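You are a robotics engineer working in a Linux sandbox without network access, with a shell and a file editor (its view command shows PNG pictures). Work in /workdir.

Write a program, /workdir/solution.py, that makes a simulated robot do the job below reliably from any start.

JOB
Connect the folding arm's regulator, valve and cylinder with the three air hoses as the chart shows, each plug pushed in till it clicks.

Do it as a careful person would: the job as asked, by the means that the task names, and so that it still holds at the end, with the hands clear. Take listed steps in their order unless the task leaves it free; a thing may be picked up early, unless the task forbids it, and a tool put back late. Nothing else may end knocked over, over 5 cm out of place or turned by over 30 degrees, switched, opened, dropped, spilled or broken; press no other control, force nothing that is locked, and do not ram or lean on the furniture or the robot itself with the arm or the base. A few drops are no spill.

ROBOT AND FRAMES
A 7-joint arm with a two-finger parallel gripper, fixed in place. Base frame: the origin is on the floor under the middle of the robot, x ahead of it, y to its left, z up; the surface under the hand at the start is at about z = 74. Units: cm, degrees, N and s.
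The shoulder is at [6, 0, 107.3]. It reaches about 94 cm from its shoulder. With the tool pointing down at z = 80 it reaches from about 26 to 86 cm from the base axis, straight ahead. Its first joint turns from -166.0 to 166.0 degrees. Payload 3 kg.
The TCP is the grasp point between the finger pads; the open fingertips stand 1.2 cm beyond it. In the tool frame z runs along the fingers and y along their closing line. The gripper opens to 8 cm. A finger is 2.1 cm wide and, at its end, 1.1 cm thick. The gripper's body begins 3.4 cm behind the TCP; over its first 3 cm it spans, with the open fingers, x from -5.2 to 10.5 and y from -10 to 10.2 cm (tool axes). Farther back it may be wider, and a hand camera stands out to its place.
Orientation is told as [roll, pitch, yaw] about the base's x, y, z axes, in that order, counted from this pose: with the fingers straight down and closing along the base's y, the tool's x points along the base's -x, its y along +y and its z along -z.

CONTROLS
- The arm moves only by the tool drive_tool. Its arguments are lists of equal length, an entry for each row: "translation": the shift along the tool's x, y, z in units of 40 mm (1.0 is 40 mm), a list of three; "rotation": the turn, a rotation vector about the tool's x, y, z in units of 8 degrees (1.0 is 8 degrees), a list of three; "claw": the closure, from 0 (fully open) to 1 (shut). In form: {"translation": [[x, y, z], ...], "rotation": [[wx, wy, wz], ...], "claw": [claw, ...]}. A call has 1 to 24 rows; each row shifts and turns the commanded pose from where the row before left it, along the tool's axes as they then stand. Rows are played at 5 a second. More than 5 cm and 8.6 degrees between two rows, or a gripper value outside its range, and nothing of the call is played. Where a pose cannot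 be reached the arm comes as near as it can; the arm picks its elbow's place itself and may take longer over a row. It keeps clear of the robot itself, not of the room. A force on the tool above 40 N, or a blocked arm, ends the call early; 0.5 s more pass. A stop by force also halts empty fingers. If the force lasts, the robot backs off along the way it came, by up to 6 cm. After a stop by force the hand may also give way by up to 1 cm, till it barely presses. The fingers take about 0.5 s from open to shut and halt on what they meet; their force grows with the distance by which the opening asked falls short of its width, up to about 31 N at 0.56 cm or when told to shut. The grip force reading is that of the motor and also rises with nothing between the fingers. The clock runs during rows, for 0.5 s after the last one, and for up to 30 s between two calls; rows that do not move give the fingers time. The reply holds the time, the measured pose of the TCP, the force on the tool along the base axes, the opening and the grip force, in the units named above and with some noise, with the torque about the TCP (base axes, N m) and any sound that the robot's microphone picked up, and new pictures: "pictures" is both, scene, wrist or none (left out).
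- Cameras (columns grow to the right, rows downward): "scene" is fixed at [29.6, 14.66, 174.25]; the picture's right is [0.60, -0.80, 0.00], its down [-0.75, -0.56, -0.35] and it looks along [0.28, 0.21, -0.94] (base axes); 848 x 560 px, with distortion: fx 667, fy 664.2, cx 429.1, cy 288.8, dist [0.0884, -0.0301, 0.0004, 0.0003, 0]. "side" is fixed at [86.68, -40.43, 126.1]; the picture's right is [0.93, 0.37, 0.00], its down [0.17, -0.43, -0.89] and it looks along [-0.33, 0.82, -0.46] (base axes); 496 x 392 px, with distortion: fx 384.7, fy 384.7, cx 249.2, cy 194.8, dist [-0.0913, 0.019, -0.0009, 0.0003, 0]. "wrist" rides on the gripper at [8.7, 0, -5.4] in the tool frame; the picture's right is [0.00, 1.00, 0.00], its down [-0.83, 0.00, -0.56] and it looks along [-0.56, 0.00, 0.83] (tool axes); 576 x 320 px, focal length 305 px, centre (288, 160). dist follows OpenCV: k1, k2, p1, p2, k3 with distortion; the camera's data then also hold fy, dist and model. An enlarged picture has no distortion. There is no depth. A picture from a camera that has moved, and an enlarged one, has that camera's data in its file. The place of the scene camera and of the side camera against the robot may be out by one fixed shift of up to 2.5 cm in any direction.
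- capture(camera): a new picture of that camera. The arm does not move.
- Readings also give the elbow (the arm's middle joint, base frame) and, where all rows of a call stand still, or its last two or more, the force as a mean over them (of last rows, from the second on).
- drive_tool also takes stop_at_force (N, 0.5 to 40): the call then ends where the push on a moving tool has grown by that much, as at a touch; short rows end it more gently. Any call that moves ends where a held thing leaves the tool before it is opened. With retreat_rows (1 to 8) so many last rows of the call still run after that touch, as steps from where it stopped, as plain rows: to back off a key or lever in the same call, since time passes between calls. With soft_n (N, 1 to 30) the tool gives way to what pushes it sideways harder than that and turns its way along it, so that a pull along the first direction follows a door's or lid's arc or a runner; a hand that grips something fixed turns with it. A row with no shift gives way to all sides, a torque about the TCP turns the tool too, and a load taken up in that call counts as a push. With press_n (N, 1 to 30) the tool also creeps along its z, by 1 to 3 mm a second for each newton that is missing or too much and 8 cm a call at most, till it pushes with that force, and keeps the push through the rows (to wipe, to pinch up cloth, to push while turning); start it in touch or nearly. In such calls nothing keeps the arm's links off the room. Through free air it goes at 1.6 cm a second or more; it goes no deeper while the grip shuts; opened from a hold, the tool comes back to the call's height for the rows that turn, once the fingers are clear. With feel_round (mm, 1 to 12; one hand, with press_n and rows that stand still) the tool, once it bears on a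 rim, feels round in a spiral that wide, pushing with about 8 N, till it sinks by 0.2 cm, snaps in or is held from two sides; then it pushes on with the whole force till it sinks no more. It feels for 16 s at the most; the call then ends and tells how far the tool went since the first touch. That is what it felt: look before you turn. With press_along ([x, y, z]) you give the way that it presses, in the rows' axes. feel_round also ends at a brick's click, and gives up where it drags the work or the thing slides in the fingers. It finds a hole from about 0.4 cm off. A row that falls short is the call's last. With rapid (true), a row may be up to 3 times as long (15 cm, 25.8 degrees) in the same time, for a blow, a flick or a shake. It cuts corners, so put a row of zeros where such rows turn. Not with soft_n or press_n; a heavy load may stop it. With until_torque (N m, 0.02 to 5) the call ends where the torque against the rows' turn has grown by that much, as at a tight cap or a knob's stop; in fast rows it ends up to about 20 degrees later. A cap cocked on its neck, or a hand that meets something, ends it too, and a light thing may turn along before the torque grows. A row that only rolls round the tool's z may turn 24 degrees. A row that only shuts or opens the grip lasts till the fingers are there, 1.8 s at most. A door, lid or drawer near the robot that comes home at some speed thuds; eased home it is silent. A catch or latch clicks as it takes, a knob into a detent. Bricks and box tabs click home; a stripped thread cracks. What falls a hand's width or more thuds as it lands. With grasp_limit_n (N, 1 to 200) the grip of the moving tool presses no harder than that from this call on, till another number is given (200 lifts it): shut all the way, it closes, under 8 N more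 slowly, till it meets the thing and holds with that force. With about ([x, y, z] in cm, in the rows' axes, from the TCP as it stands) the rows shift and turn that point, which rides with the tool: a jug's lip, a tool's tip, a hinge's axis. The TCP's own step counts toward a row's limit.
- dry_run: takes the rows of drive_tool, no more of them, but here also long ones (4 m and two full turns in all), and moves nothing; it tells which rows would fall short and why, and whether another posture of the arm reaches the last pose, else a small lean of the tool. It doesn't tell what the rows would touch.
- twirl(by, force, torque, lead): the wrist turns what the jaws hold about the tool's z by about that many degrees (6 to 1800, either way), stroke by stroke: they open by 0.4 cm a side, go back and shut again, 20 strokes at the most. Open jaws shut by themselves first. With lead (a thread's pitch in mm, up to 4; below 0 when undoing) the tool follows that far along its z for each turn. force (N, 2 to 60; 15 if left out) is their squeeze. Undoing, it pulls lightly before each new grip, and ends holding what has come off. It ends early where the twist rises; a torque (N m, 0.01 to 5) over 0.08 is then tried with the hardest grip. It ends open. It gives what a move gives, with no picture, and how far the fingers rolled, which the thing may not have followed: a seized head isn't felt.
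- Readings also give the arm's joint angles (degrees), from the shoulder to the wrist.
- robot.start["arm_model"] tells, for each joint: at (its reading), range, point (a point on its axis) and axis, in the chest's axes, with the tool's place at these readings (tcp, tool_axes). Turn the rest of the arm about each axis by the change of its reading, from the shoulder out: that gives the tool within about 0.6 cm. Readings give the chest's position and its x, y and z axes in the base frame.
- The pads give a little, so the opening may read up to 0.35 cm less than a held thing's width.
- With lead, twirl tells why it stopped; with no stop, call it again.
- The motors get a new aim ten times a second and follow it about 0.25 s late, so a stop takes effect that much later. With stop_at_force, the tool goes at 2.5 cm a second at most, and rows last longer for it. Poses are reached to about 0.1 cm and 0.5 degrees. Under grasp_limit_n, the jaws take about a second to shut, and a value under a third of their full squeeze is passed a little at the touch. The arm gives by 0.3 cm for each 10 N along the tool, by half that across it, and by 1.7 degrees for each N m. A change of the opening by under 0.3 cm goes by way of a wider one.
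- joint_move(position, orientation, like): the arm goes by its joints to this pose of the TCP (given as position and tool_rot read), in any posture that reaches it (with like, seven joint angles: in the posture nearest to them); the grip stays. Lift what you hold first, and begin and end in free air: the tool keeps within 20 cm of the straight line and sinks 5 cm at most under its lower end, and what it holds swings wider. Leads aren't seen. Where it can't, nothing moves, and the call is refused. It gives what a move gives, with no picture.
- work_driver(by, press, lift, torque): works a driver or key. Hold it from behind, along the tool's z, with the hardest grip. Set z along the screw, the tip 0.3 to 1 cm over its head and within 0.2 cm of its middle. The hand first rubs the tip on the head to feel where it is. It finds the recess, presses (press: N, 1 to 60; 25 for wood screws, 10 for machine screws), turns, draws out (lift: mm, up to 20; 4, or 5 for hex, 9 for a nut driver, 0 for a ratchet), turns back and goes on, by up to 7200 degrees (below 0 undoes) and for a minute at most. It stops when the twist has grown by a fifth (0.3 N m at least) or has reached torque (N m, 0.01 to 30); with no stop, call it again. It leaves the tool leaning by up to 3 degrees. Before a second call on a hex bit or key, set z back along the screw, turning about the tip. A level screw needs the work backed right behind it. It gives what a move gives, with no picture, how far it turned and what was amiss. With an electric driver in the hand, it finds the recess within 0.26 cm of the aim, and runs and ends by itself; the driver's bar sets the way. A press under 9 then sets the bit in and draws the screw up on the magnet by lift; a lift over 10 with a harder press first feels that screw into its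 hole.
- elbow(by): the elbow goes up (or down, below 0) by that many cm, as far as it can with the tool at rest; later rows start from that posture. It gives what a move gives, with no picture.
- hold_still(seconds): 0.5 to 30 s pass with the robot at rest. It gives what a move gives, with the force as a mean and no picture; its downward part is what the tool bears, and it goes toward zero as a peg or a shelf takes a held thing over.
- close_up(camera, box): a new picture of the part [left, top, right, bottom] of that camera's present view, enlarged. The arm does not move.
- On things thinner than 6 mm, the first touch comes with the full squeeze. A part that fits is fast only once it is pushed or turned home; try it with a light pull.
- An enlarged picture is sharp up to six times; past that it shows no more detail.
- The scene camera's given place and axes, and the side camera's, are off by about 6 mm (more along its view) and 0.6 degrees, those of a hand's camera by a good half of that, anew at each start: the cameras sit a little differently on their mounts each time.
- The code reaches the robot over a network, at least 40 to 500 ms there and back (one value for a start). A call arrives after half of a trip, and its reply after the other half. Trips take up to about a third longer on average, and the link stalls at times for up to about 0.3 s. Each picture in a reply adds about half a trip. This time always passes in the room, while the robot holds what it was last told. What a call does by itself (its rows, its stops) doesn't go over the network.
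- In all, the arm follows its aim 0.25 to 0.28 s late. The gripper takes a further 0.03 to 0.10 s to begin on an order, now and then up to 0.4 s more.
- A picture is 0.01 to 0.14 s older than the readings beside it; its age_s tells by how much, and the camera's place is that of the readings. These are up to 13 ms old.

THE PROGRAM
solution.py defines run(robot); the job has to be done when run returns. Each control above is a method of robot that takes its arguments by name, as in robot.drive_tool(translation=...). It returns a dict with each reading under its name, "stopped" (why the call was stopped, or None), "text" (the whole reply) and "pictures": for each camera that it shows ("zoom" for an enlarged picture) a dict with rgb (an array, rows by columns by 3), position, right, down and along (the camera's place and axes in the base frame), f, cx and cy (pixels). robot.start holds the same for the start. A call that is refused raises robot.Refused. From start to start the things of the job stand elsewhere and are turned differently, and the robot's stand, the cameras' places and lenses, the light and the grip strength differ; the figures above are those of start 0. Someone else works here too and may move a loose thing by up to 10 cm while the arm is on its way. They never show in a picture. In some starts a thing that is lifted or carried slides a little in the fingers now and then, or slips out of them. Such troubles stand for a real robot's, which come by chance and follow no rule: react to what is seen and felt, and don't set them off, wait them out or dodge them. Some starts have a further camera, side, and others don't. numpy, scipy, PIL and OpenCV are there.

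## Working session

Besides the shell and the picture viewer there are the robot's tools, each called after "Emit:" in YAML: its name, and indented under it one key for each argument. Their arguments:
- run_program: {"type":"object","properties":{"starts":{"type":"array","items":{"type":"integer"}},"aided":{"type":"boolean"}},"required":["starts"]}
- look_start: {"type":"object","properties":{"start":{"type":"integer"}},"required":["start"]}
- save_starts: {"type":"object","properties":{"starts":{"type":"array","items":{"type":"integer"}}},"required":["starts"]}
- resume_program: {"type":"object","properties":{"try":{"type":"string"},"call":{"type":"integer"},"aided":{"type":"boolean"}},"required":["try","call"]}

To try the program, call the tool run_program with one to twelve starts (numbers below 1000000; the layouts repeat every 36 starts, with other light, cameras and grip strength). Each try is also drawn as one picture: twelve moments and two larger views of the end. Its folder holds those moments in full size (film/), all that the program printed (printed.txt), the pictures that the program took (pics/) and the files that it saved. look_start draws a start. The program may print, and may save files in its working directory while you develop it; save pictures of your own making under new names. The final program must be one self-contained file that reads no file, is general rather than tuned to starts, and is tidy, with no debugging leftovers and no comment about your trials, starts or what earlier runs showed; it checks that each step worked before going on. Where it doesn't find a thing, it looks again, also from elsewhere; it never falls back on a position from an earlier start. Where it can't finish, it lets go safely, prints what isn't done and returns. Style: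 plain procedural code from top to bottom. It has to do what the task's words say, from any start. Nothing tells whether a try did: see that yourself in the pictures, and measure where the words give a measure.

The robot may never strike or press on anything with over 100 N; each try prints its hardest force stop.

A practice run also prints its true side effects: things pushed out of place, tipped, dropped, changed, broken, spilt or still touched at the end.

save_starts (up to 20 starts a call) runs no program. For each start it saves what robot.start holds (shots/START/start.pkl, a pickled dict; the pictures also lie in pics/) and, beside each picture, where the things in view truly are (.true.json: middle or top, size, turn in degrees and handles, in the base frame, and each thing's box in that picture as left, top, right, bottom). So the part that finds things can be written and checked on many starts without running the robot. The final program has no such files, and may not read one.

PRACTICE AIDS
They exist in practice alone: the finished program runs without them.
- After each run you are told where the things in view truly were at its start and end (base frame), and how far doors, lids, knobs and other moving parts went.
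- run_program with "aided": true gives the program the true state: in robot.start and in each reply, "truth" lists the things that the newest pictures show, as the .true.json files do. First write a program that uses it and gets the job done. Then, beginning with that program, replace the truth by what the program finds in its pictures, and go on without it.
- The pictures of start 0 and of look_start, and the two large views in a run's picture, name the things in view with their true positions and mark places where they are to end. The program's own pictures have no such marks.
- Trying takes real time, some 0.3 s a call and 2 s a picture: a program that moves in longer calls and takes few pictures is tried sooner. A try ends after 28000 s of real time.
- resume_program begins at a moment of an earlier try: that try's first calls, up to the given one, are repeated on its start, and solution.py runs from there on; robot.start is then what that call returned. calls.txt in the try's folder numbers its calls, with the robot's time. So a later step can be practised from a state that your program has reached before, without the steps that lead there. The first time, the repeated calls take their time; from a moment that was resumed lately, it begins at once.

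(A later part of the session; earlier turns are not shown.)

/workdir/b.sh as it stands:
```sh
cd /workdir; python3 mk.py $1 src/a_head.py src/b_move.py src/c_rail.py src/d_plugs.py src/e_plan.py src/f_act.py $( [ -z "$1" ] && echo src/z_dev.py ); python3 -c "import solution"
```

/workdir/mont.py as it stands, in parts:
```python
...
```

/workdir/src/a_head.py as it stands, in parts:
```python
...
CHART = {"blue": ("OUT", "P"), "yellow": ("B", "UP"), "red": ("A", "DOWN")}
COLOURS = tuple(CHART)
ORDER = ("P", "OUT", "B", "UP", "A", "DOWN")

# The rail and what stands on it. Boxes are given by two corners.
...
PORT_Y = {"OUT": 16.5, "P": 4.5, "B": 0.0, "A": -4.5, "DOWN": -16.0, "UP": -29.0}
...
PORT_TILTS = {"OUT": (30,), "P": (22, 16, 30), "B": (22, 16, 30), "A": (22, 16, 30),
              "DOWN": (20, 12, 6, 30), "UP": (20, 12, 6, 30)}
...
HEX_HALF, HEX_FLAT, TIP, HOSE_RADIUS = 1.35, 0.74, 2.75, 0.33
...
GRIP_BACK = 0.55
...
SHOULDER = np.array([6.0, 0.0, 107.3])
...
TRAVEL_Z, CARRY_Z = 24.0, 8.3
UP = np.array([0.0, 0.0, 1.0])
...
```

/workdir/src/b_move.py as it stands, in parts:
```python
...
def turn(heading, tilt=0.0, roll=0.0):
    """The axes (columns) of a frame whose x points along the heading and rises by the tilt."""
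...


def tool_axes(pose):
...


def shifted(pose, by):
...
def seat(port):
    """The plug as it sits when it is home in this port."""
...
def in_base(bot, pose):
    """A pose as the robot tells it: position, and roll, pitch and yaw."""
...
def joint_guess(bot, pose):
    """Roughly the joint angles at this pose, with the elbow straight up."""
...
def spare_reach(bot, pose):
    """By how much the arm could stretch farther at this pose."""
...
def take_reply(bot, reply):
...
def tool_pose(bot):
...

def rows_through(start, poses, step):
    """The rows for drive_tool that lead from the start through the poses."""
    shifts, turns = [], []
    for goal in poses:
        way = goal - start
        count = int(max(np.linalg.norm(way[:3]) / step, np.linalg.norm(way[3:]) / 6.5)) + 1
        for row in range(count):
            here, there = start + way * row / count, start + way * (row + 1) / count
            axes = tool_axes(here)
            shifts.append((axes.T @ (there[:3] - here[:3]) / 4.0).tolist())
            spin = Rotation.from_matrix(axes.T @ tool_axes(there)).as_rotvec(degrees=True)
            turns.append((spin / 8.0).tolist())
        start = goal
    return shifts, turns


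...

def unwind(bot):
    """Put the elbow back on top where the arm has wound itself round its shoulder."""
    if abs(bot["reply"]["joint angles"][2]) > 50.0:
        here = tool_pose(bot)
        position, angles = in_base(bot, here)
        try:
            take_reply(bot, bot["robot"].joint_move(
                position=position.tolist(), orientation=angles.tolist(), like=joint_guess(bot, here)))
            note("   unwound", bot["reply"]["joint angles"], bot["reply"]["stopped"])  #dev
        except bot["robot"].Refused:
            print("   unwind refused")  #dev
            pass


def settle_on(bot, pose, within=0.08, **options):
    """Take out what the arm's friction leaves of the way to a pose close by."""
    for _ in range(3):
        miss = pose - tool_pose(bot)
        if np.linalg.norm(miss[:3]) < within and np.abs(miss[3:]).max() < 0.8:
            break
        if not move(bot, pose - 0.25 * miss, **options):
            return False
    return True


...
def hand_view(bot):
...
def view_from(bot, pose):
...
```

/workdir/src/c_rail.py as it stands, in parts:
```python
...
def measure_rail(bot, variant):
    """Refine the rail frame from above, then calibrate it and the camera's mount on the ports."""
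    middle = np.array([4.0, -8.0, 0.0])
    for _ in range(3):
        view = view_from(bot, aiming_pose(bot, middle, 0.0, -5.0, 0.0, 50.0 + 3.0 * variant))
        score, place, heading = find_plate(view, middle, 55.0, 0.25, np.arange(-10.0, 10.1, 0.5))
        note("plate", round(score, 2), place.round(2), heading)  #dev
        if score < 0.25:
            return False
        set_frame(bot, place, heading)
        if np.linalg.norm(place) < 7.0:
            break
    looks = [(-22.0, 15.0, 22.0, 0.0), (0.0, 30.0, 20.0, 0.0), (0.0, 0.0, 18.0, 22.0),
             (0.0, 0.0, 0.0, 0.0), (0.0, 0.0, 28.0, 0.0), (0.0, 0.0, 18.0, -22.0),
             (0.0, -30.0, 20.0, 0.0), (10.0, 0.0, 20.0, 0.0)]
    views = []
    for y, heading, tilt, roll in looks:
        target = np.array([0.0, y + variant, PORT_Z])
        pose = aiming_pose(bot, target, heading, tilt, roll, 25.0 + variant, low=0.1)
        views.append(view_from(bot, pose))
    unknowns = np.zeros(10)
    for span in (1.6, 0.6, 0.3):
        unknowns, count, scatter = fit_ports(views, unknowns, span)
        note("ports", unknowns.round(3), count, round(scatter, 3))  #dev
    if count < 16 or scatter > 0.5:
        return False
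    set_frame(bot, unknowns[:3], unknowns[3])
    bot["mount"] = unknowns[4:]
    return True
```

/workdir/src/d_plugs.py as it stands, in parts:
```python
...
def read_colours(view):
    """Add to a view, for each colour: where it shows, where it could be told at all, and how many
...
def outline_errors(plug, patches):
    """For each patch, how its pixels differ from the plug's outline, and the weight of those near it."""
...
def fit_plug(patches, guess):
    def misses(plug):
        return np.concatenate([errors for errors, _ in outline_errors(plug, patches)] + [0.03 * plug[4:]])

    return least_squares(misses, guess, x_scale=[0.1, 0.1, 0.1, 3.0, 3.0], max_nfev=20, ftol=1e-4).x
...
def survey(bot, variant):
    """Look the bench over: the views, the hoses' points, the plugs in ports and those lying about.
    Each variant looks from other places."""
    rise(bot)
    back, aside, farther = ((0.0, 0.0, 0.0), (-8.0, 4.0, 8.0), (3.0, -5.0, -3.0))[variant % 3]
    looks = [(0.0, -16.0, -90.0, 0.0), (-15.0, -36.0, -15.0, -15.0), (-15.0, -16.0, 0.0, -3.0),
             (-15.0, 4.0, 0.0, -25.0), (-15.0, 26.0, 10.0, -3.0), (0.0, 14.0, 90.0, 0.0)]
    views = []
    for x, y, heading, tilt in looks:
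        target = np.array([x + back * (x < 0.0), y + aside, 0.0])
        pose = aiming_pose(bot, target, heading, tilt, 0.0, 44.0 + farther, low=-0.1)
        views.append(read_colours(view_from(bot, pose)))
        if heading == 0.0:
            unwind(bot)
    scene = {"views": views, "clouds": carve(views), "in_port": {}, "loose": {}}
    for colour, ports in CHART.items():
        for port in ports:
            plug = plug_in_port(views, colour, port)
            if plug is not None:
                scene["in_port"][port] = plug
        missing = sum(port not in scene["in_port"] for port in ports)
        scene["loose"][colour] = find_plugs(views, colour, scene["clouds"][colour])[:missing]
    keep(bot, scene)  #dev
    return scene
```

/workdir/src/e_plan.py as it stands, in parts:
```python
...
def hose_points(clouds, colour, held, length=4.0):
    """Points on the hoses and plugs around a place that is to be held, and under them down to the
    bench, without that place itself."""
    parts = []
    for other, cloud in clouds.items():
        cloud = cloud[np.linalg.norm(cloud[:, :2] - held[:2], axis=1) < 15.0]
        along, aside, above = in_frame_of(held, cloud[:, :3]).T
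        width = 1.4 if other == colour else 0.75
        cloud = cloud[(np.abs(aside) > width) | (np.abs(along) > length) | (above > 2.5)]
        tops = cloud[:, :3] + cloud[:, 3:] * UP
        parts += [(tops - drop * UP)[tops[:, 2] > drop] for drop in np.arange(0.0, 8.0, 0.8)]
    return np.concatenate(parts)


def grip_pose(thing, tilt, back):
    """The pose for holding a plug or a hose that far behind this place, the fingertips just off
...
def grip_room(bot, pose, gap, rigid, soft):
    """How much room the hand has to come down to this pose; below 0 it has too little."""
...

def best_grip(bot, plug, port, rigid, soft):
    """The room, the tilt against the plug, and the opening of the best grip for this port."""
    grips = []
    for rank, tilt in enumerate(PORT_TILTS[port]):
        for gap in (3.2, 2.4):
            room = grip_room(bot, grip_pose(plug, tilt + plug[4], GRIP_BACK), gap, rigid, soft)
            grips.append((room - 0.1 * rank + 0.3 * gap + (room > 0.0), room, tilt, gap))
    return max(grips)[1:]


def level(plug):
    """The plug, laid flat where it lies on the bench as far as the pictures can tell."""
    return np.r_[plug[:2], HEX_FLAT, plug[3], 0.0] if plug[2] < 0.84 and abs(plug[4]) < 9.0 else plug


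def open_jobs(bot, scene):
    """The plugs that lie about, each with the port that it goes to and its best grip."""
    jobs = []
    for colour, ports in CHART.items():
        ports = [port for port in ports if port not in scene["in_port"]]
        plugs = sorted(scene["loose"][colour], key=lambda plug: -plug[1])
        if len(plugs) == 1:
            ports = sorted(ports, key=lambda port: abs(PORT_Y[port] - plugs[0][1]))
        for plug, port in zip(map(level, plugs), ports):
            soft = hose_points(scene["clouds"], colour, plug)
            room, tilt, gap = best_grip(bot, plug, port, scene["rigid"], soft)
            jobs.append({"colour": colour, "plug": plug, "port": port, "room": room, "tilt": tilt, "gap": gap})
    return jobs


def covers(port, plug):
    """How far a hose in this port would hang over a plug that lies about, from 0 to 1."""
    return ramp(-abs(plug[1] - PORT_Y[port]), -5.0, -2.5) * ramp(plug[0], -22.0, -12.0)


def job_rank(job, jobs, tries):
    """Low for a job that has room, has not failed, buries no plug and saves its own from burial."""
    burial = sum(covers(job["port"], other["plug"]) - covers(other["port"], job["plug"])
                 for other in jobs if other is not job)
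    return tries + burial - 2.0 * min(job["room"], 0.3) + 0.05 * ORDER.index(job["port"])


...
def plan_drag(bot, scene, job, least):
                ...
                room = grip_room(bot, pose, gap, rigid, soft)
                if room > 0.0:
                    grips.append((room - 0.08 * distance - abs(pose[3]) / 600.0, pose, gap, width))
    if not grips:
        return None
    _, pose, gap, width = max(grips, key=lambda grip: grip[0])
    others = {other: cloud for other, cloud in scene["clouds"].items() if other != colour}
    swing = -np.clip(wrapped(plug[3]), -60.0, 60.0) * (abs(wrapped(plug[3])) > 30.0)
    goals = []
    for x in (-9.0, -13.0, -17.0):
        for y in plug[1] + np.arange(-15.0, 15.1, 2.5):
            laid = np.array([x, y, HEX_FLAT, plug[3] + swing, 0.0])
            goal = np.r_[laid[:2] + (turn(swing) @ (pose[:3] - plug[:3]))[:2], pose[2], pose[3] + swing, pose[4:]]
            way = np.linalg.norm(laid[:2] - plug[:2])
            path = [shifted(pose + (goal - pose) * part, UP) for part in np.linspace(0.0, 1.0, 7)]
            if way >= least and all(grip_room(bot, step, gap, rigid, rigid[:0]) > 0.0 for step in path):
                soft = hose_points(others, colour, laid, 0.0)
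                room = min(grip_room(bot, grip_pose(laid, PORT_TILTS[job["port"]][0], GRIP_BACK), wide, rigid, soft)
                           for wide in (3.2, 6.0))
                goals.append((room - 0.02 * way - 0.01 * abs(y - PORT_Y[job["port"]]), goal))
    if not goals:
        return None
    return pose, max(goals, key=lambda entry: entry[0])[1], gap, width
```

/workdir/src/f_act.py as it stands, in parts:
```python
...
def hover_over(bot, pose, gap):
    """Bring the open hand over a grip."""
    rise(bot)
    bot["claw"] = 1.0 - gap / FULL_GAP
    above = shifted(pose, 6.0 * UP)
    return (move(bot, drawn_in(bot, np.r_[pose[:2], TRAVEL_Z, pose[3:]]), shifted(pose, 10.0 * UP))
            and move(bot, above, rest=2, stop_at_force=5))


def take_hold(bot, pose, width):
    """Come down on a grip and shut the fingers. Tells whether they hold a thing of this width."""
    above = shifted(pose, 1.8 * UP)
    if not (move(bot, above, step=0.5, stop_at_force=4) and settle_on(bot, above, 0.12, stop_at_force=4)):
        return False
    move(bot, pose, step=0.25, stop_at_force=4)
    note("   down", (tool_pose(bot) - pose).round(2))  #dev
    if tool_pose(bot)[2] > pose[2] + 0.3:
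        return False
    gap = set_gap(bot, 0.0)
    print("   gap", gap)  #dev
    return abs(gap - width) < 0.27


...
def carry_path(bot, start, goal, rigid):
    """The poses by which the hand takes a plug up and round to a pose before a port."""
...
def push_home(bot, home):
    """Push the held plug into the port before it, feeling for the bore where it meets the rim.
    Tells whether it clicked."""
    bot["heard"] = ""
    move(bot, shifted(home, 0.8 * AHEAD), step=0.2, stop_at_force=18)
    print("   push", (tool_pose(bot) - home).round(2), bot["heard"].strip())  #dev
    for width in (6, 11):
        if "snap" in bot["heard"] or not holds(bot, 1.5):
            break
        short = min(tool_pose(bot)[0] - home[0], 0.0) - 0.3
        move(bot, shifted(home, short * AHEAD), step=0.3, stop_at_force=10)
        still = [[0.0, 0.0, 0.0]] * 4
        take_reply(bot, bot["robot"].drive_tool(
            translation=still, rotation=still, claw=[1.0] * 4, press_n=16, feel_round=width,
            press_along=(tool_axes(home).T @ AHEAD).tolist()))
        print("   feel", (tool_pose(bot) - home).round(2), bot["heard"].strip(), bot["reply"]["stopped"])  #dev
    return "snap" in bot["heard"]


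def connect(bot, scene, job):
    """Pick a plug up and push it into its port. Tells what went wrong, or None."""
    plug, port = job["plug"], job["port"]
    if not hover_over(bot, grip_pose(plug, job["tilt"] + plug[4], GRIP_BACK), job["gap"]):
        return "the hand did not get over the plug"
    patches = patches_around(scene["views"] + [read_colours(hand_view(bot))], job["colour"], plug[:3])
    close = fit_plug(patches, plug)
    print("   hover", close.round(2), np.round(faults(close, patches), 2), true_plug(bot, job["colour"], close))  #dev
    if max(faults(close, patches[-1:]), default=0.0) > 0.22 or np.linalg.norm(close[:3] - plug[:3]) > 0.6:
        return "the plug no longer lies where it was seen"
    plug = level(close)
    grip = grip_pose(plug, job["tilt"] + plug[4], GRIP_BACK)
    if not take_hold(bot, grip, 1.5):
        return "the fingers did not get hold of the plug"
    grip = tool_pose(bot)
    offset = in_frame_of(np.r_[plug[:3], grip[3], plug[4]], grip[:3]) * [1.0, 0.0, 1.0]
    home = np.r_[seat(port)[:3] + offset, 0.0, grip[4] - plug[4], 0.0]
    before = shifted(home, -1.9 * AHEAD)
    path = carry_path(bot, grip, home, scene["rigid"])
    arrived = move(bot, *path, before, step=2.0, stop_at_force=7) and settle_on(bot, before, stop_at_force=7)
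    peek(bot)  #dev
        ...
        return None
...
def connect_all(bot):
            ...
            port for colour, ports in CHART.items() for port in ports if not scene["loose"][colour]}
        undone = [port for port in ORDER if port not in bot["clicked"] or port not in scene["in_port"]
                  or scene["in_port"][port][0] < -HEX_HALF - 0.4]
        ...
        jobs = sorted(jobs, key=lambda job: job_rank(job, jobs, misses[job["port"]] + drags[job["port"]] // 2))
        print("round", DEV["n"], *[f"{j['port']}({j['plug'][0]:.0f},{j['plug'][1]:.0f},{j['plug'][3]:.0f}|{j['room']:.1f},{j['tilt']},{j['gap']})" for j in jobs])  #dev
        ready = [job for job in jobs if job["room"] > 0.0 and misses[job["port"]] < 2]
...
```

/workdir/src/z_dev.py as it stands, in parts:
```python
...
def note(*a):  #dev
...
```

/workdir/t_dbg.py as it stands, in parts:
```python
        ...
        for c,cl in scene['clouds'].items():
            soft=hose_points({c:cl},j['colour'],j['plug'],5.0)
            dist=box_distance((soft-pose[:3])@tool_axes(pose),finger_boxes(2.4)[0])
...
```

View /workdir/v/a.png

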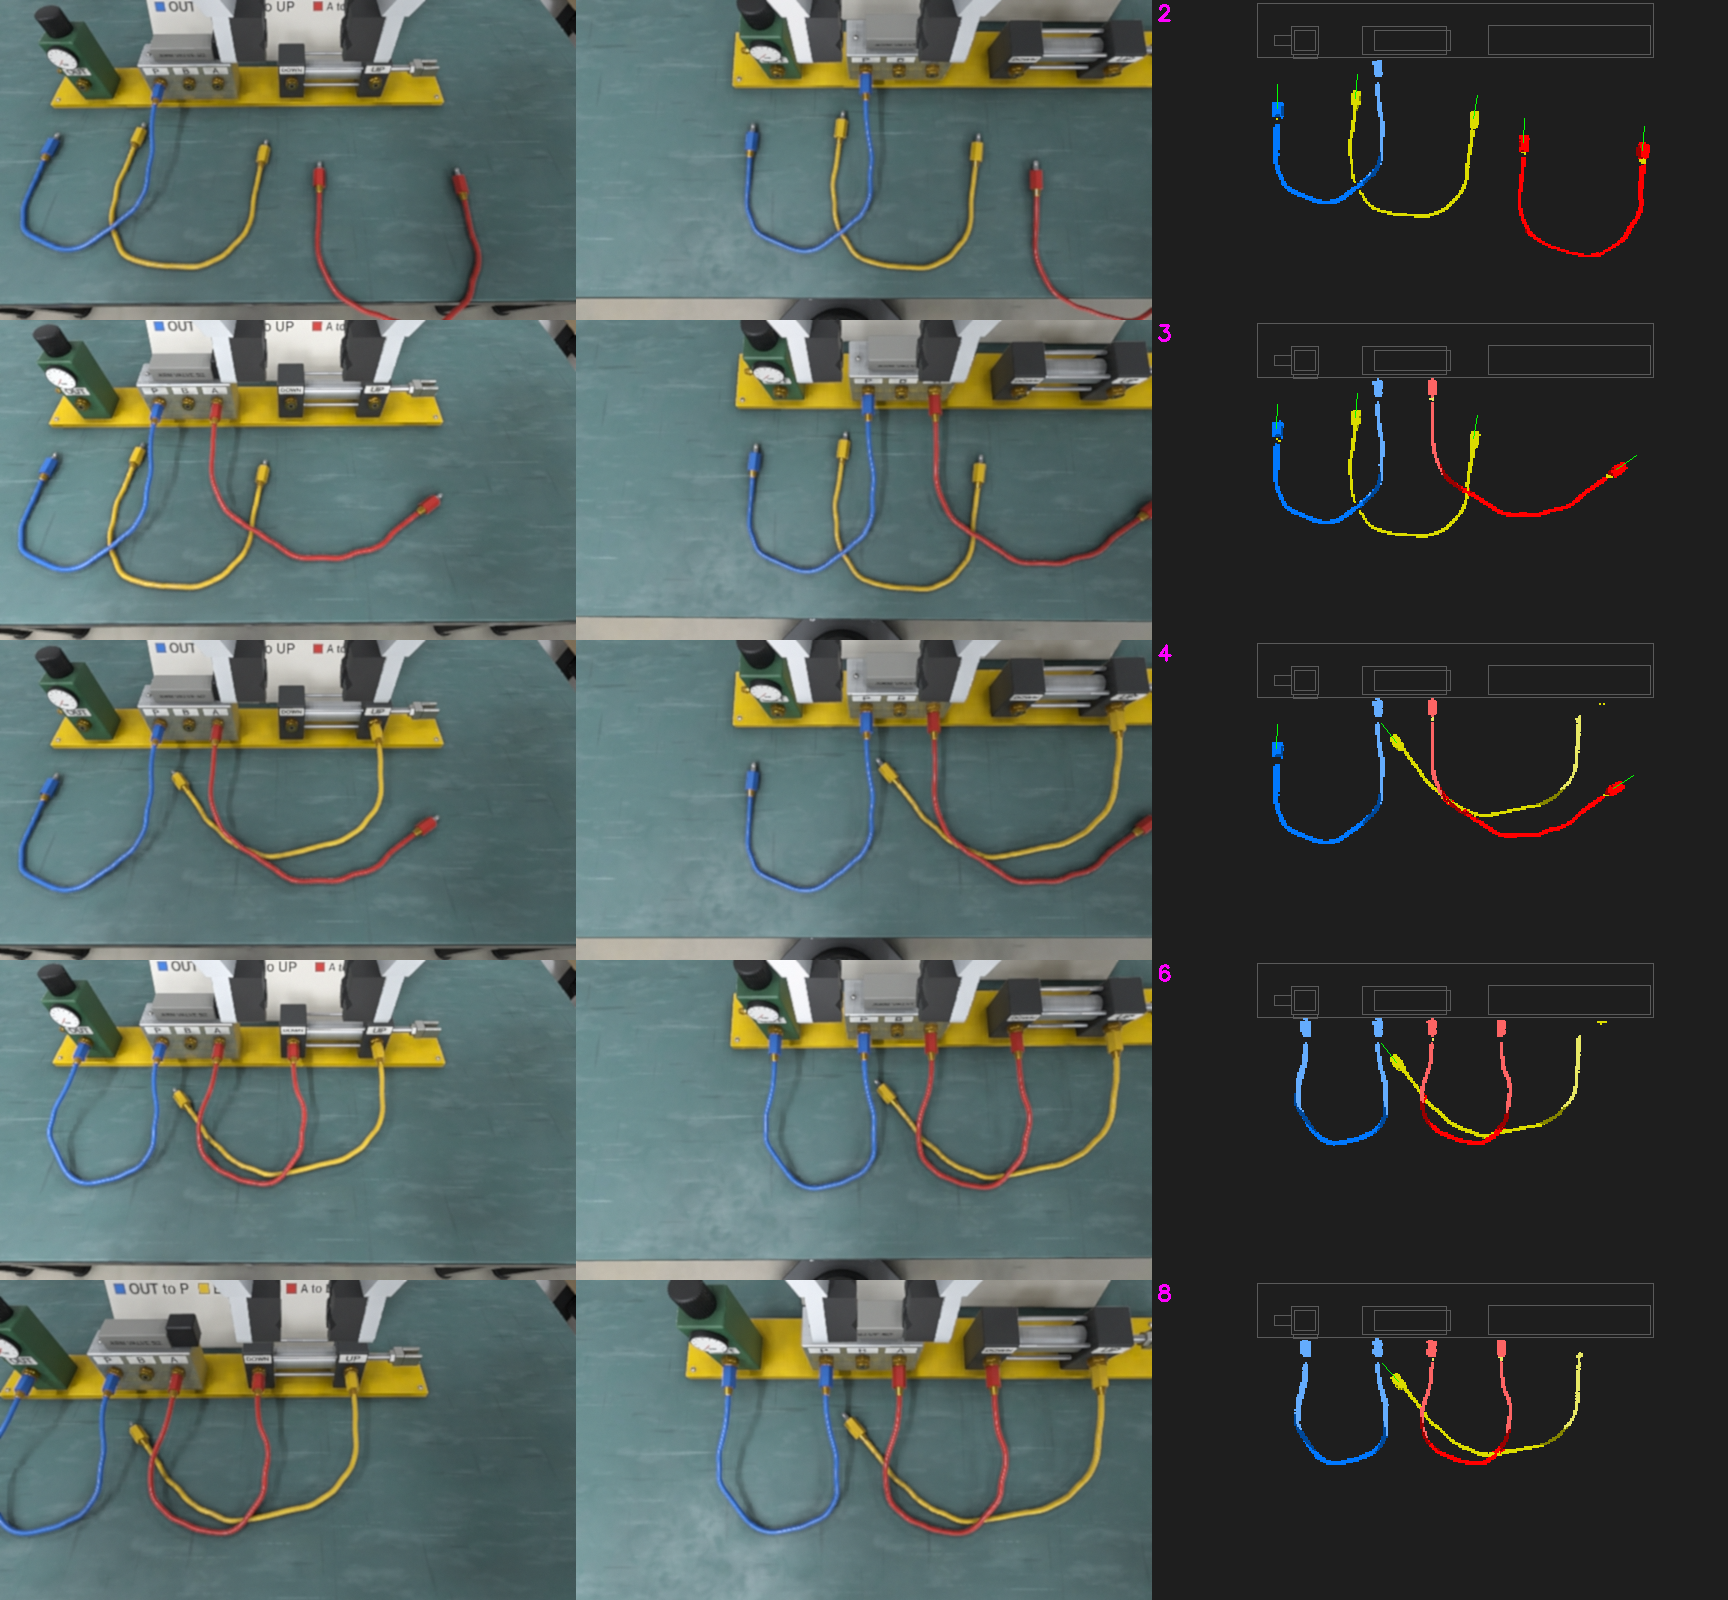

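```bash
cd /workdir && sed -i "s/j\['plug'\],5.0)/j['plug'])/" t_dbg.py; python3 t_dbg.py 012_start5 1 4 5;  python3 t_dbg.py 012_start4 2 5; python3 t_dbg.py 012_start2 1; python3 vs.py 012_start5 012345 4
```

```text
1 OUT [  2.2  34.7   0.9 -11.3 -10.4] -0.8047227968280902
blue 7 [[-0.94 -1.87  1.68  0.32]
 [-1.23 -1.67  1.62  0.34]
 [-0.99 -1.62  1.67  0.42]
 [-0.75 -1.57  1.71  0.44]
 [-0.44 -1.52  1.36  0.47]
 [-0.2  -1.48  1.41  0.39]
 [-1.21 -1.43  1.22  0.32]]
1 DOWN [ -6.2 -39.9   1.   37.    8.8] -0.393725552812913
red 2 [[-0.78  1.58  1.94  0.29]
 [ 0.66  1.43  1.72  0.41]]
4 DOWN [ -6.2 -39.9   0.9  34.8   5.9] -0.7729560380598228
yellow 1 [[-1.3   0.79  0.36  0.12]]
red 3 [[-0.92  1.54  1.92  0.31]
 [-0.33  1.46  2.27  0.24]
 [ 0.53  1.45  1.78  0.42]]
5 DOWN [ -6.2 -39.9   0.9  34.7   5.7] -0.3937325178626777
yellow 1 [[-1.31  0.79  0.36  0.12]]
red 2 [[-0.93  1.55  1.93  0.32]
 [ 0.52  1.46  1.78  0.39]]
2 OUT [ -5.6  28.7   0.7 -18.    0. ] -0.729133071762406
blue 1 [[-0.15 -1.52  2.01  0.3 ]]
5 A [-17.  -12.1   0.7 -23.7   0. ] -0.537099854869268
yellow 15 [[0.77 0.77 2.41 0.21]
 [0.67 1.   2.01 0.19]
 [0.57 1.23 2.01 0.2 ]
 [0.8  1.33 2.01 0.27]
 [0.47 1.46 2.41 0.2 ]
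 [0.7  1.56 2.01 0.29]
 [0.37 1.69 2.01 0.2 ]
 [0.6  1.79 1.61 0.27]]
1 A [-11.2 -27.    0.7   5.4   0. ] 0.01735988976692404
yellow 2 [[-1.09  2.34 -0.39  0.21]
 [-0.85  2.32 -0.39  0.13]]
```

View /workdir/v/a.png

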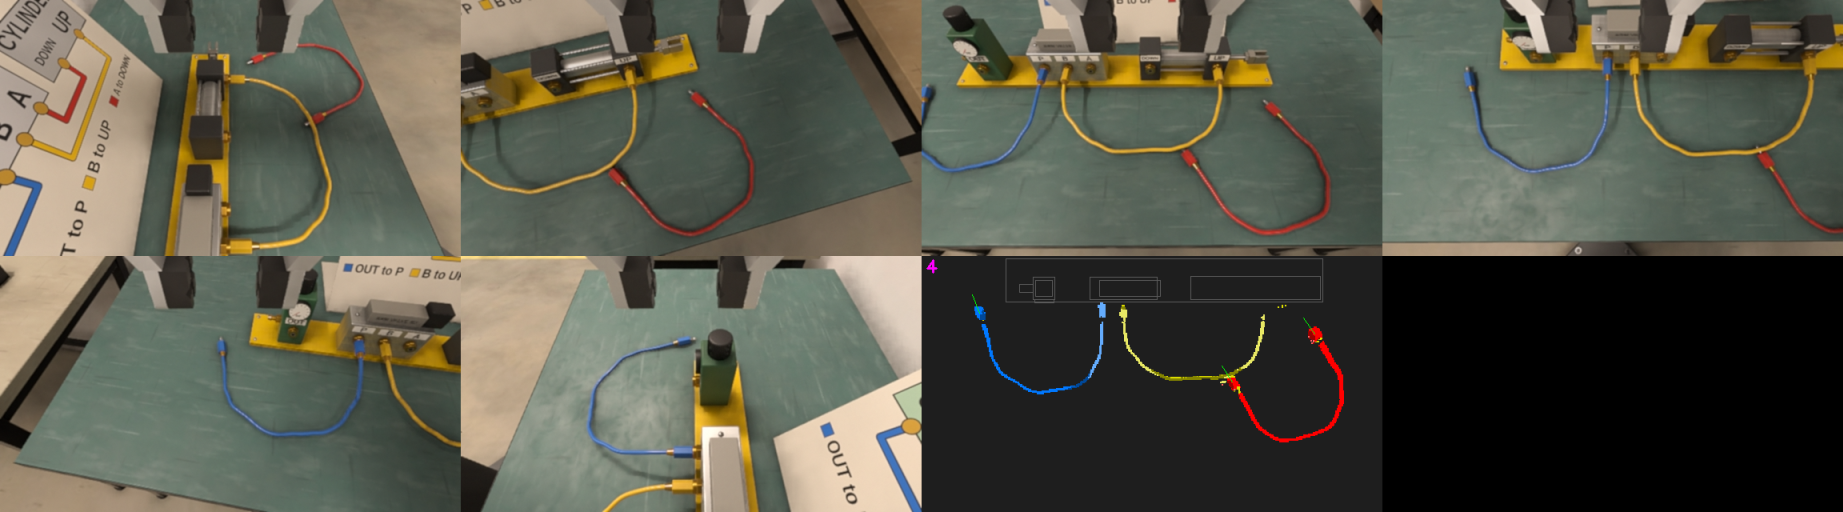

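```bash
cd /workdir && python3 - <<'E'
s=open('src/b_move.py').read()
a=s.index('def rows_through'); b=s.index('def settle_on')
s=s[:a]+'''def row_between(here, there):
    """The translation and the rotation of the row for drive_tool that leads from here to there."""
    axes = tool_axes(here)
    spin = Rotation.from_matrix(axes.T @ tool_axes(there)).as_rotvec(degrees=True)
    return (axes.T @ (there[:3] - here[:3]) / 4.0).tolist(), (spin / 8.0).tolist()


def move(bot, *poses, step=4.0, rest=0, **options):
    """Go through the poses in straight lines. Tells whether the arm got to the end."""
    way = [tool_pose(bot)]
    for goal in poses:
        change = goal - way[-1]
        count = int(max(np.linalg.norm(change[:3]) / step, np.linalg.norm(change[3:]) / 6.5)) + 1
        way += list(np.linspace(way[-1], goal, count + 1)[1:])
    way += way[-1:] * rest
    for first in range(0, len(way) - 1, 24):
        part = way[first:first + 25]
        shifts, turns = zip(*map(row_between, part, part[1:]))
        reply = take_reply(bot, bot["robot"].drive_tool(
            translation=list(shifts), rotation=list(turns), claw=[bot["claw"]] * len(shifts), **options))
        miss = tool_pose(bot) - part[-1]
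        note("   mv", tool_pose(bot).round(1), reply["joint angles"], reply["contact_force"], reply["finger_gap"], reply.get("heard") or "")  #dev
        if reply["stopped"] or np.linalg.norm(miss[:3]) > 1.2 or np.abs(miss[3:]).max() > 5.0:
            (note if options.get("stop_at_force") == 18 else print)("   stop:", (reply["stopped"] or "short")[15:50], tool_pose(bot).round(1), "goal", poses[-1].round(1))  #dev
            return False
    return True


def drawn_in(bot, pose):
    """The pose, drawn in toward the robot as far as it is out of reach."""
    inward = (bot["axes"].T @ (SHOULDER - bot["origin"]) - pose[:3]) * [1.0, 1.0, 0.0]
    for _ in range(40):
        if spare_reach(bot, pose) > 1.0:
            break
        pose = shifted(pose, inward / np.linalg.norm(inward))
    return pose


def aloft(bot, pose):
    """The pose over this one from which the hand can go anywhere."""
    return drawn_in(bot, np.r_[pose[:2], TRAVEL_Z, pose[3], min(pose[4], 5.0), 0.0])


def rise(bot):
    """Take the empty hand up. A hose that hangs on it is shed by turning to one side."""
    for swing in (70.0, -140.0, 70.0, 0.0):
        here = tool_pose(bot)
        if here[2] > TRAVEL_Z - 1.0 or move(
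                bot, np.r_[here[:2], max(here[2], 12.0), here[3:]], aloft(bot, here), stop_at_force=4):
            break
        here = tool_pose(bot)
        if here[2] > 11.0 and bot["reply"]["stopped"]:
            lower = np.r_[min(here[0], -4.0), here[1], max(here[2] - 4.0, 11.0), here[3:]]
            move(bot, lower, lower + [-4.0, 0.0, 0.0, swing, 0.0, 0.0], stop_at_force=8)
    unwind(bot)


def unwind(bot):
    """Bring the arm back to its plain posture where it has wound its shoulder or its wrist round."""
    joints = bot["reply"]["joint angles"]
    if abs(joints[2]) < 50.0 and abs(joints[4]) < 70.0:
        return
    here = tool_pose(bot)
    clear = np.array([-14.0, np.clip(here[1], -20.0, 15.0), 38.0])
    move(bot, np.r_[clear, here[3:]])
    plain = np.r_[clear, 0.0, 0.0, 0.0]
    position, angles = in_base(bot, plain)
    try:
        take_reply(bot, bot["robot"].joint_move(
            position=position.tolist(), orientation=angles.tolist(), like=joint_guess(bot, plain)))
        note("   unwound", joints, bot["reply"]["joint angles"], bot["reply"]["stopped"])  #dev
    except bot["robot"].Refused:
        print("The arm could not be unwound; going on as it is.")


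'''+s[b:]
open('src/b_move.py','w').write(s)

s=open('src/c_rail.py').read()
s=s.replace('''    middle = np.array([4.0, -8.0, 0.0])
''','''    unwind(bot)
    middle = np.array([4.0, -8.0, 0.0])
''')
open('src/c_rail.py','w').write(s)

s=open('src/d_plugs.py').read()
s=s.replace('''        views.append(read_colours(view_from(bot, pose)))
        if heading == 0.0:
            unwind(bot)
''','''        if not move(bot, pose, rest=2):
            unwind(bot)
            move(bot, pose, rest=2)
        views.append(read_colours(hand_view(bot)))
''')
s=s.replace('''(-15.0, -36.0, -15.0, -15.0), (-15.0, -16.0, 0.0, -3.0),
             (-15.0, 4.0, 0.0, -25.0), (-15.0, 26.0, 10.0, -3.0),''','''(-15.0, -40.0, -10.0, -15.0), (-15.0, -17.0, 0.0, -3.0),
             (-15.0, 5.0, 0.0, -25.0), (-15.0, 30.0, 5.0, -5.0),''')
s=s.replace('''    def misses(plug):
        return np.concatenate([errors for errors, _ in outline_errors(plug, patches)] + [0.03 * plug[4:]])
''','''    """The plug that fits the patches best and does not dip into the bench."""
    def misses(plug):
        dip = max(HEX_FLAT + HEX_HALF * abs(np.sin(np.radians(plug[4]))) - plug[2] - 0.04, 0.0)
        return np.concatenate([errors for errors, _ in outline_errors(plug, patches)] + [[0.05 * plug[4], 60.0 * dip]])
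''')
open('src/d_plugs.py','w').write(s)

s=open('src/e_plan.py').read()
s=s.replace("width = 1.4 if other == colour else 0.75\n","width = 1.4 + 0.6 * np.maximum(above, 0.0) if other == colour else 0.85\n")
s=s.replace('''    return np.r_[plug[:2], HEX_FLAT, plug[3], 0.0] if plug[2] < 0.84 and abs(plug[4]) < 9.0 else plug''','''    return np.r_[plug[:2], HEX_FLAT, plug[3], 0.0] if plug[2] < 0.84 else plug''')
a=s.index('def best_grip'); b=s.index('def level')
s=s[:a]+'''def plug_grip(plug, style):
    """The pose for holding a plug with the hand at this tilt against it and askew by this much."""
    return grip_pose(plug, style["tilt"] + plug[4], GRIP_BACK) + [0.0, 0.0, 0.0, style["skew"], 0.0, 0.0]


def best_style(bot, plug, port, rigid, soft):
    """How best to hold a plug for this port. Fingers that stand askew turn it as they shut."""
    styles = []
    for rank, tilt in enumerate(PORT_TILTS[port]):
        for gap, skew in ((3.2, 0.0), (2.4, 0.0), (3.4, 22.0), (3.4, -22.0)):
            style = {"tilt": tilt, "gap": gap, "skew": skew}
            style["room"] = grip_room(bot, plug_grip(plug, style), gap, rigid, soft)
            merit = style["room"] + (style["room"] > 0.0) - 0.1 * rank + 0.3 * gap - 0.025 * abs(skew)
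            styles.append((merit, style))
    return max(styles, key=lambda entry: entry[0])[1]


'''+s[b:]
s=s.replace('''            room, tilt, gap = best_grip(bot, plug, port, scene["rigid"], soft)
            jobs.append({"colour": colour, "plug": plug, "port": port, "room": room, "tilt": tilt, "gap": gap})
''','''            jobs.append(dict(best_style(bot, plug, port, scene["rigid"], soft), colour=colour, plug=plug, port=port))
''')
s=s.replace('''+ 0.05 * ORDER.index(job["port"])''','''+ PORT_TURN[job["port"]]''')
s=s.replace('''    goals = []
    for x in''','''    anchors = [seat(port)[:2] for port in CHART[colour] if port in scene["in_port"]]
    goals = []
    for x in''')
s=s.replace('''            if way >= least and all(''','''            slack = all(np.linalg.norm(laid[:2] - anchor) < 27.0 for anchor in anchors)
            if way >= least and slack and all(''')
open('src/e_plan.py','w').write(s)

s=open('src/a_head.py').read()
s=s.replace('''ORDER = ("P", "OUT", "B", "UP", "A", "DOWN")
''','''
# When each port has its turn, other things being equal: the valve's crowded ports come first.
PORT_TURN = {"B": 0.0, "P": 0.3, "A": 0.4, "UP": 1.8, "OUT": 1.9, "DOWN": 2.0}
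''')
open('src/a_head.py','w').write(s)

s=open('src/f_act.py').read()
s=s.replace("for port in ORDER if","for port in PORT_Y if")
s=s.replace('''move(bot, drawn_in(bot, np.r_[pose[:2], TRAVEL_Z, pose[3:]]), shifted(pose, 10.0 * UP))''','''move(bot, aloft(bot, pose), shifted(pose, 12.0 * UP))''')
s=s.replace('''grip_pose(plug, job["tilt"] + plug[4], GRIP_BACK)''','plug_grip(plug, job)')
s=s.replace('''move(bot, above, step=0.5, stop_at_force=4) and settle_on(bot, above, 0.12, stop_at_force=4)''','''move(bot, above, step=0.5, stop_at_force=6) and settle_on(bot, above, 0.12, stop_at_force=6)''')
s=s.replace("    move(bot, pose, step=0.25, stop_at_force=4)\n","    move(bot, pose, step=0.25, stop_at_force=6)\n")
s=s.replace('''    path = carry_path(bot, grip, home, scene["rigid"])
''','''    if lies_over_tip(scene["clouds"], job["colour"], plug):
        print("   tip covered")  #dev
        move(bot, shifted(grip, 0.2 * UP - 3.0 * turn(grip[3])[:, 0]), step=0.5, stop_at_force=5)
    path = carry_path(bot, tool_pose(bot), home, scene["rigid"])
''')
s=s.replace('''{j['tilt']},{j['gap']})" for j in jobs]''','''{j['tilt']},{j['gap']},{j['skew']:.0f})" for j in jobs]''')
s=s.replace('print("   hover"','note("   hover"').replace('print("   gap"','note("   gap"').replace('print("   push"','note("   push"').replace('print("round"','note("round"')
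s=s.replace('''print("   feel", (tool_pose(bot) - home).round(2), bot["heard"].strip(), bot["reply"]["stopped"])''','''print("   feel", (tool_pose(bot) - home).round(2), bot["heard"].strip(), str(bot["reply"]["stopped"])[18:40])''')
open('src/f_act.py','w').write(s)

s=open('src/e_plan.py').read()
s=s.replace('''def covers(''','''def lies_over_tip(clouds, colour, plug):
    """Whether another hose passes the plug's tip, so that the plug would lift it."""
    tip = plug[:2] + (TIP - 0.6) * turn(plug[3])[:2, 0]
    return sum((np.linalg.norm(cloud[:, :2] - tip, axis=1) < 1.4).sum()
               for other, cloud in clouds.items() if other != colour) >= 5


def covers(''')
open('src/e_plan.py','w').write(s)
s=open('src/z_dev.py').read()
s+='''_print = print  #dev
def print(*a, **k):  #dev
    _print(*a, **k)  #dev
    if not k: note(*a)  #dev
'''
open('src/z_dev.py','w').write(s)
E
sh b.sh; python3 t_sc.py q 012_start5 1 4 5;  python3 t_sc.py q 012_start1 1 4; python3 t_sc.py q 011_start0 7 9 11 ; rm -f notes.txt
```

```text
1 [] OUT([  2.2  34.7   0.9 -11.3 -10.3]|0.6,30,3.2 r2.3) P([ -5.7  16.5   0.7 -22.5   0. ]|0.6,22,3.2 r-0.3) B([-12.4   6.8   0.7  13.    0. ]|0.6,22,3.2 r-1.6) UP([ -8.2 -12.8   0.7  12.5   0. ]|0.6,20,3.2 r0.5) A([-16.4 -22.8   0.7  33.4   0. ]|0.6,22,3.2 r-0.2) DOWN([ -6.2 -39.9   1.   36.9   8.6]|0.6,20,3.2 r2.1)
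4 ['P', 'B', 'UP'] OUT([-1.9 29.9  0.7 19.2  0. ]|0.6,30,3.2 r1.3) A([-16.3 -22.8   0.7  32.1   0. ]|0.2,16,3.2 r-0.0) DOWN([ -6.2 -39.9   0.9  34.4   5.3]|0.6,20,3.2 r1.4)
5 ['OUT', 'P', 'B', 'UP'] A([-16.3 -22.8   0.7  32.4   0. ]|0.4,16,3.2 r-0.2) DOWN([ -6.2 -39.9   0.9  34.6   5.5]|0.6,20,3.2 r1.4)
1 [] OUT([ -9.4  18.3   0.7 -19.1   0. ]|0.6,30,3.2 r1.3) P([-15.5  -0.3   0.7 -18.4   0. ]|0.6,22,3.2 r-0.6) B([-6.3  8.1  0.7 -5.4  0. ]|0.6,22,3.2 r-0.5) UP([ -9.8 -11.6   0.7  -9.1   0. ]|0.6,20,3.2 r0.9) A([-13.8 -19.9   0.7  -2.9   0. ]|0.6,22,3.2 r-0.4) DOWN([-15.1 -39.8   0.7  -4.3   0. ]|0.6,20,3.2 r2.0)
4 ['P', 'UP', 'A'] OUT([-8.1 21.2  0.7 -1.7  0. ]|0.6,30,3.2 r1.3) B([-7.   1.3  0.7 40.   0. ]|0.1,22,3.4 r-0.2) DOWN([-14.8 -35.    0.7 -56.2   0. ]|0.6,20,3.2 r1.4)
7 ['OUT', 'P', 'B', 'UP', 'A'] DOWN([-10.  -24.9   1.6   3.8  -8.2]|-0.7,20,3.2 r3.4)
9 ['OUT', 'P', 'B', 'UP', 'A'] DOWN([ -7.8 -22.1   0.9  10.4  -9.1]|0.6,20,3.2 r1.4)
11 ['OUT', 'P', 'B', 'UP', 'A'] DOWN([ -9.1 -19.7   0.9  11.5  -6.4]|0.6,20,3.2 r1.4)
```

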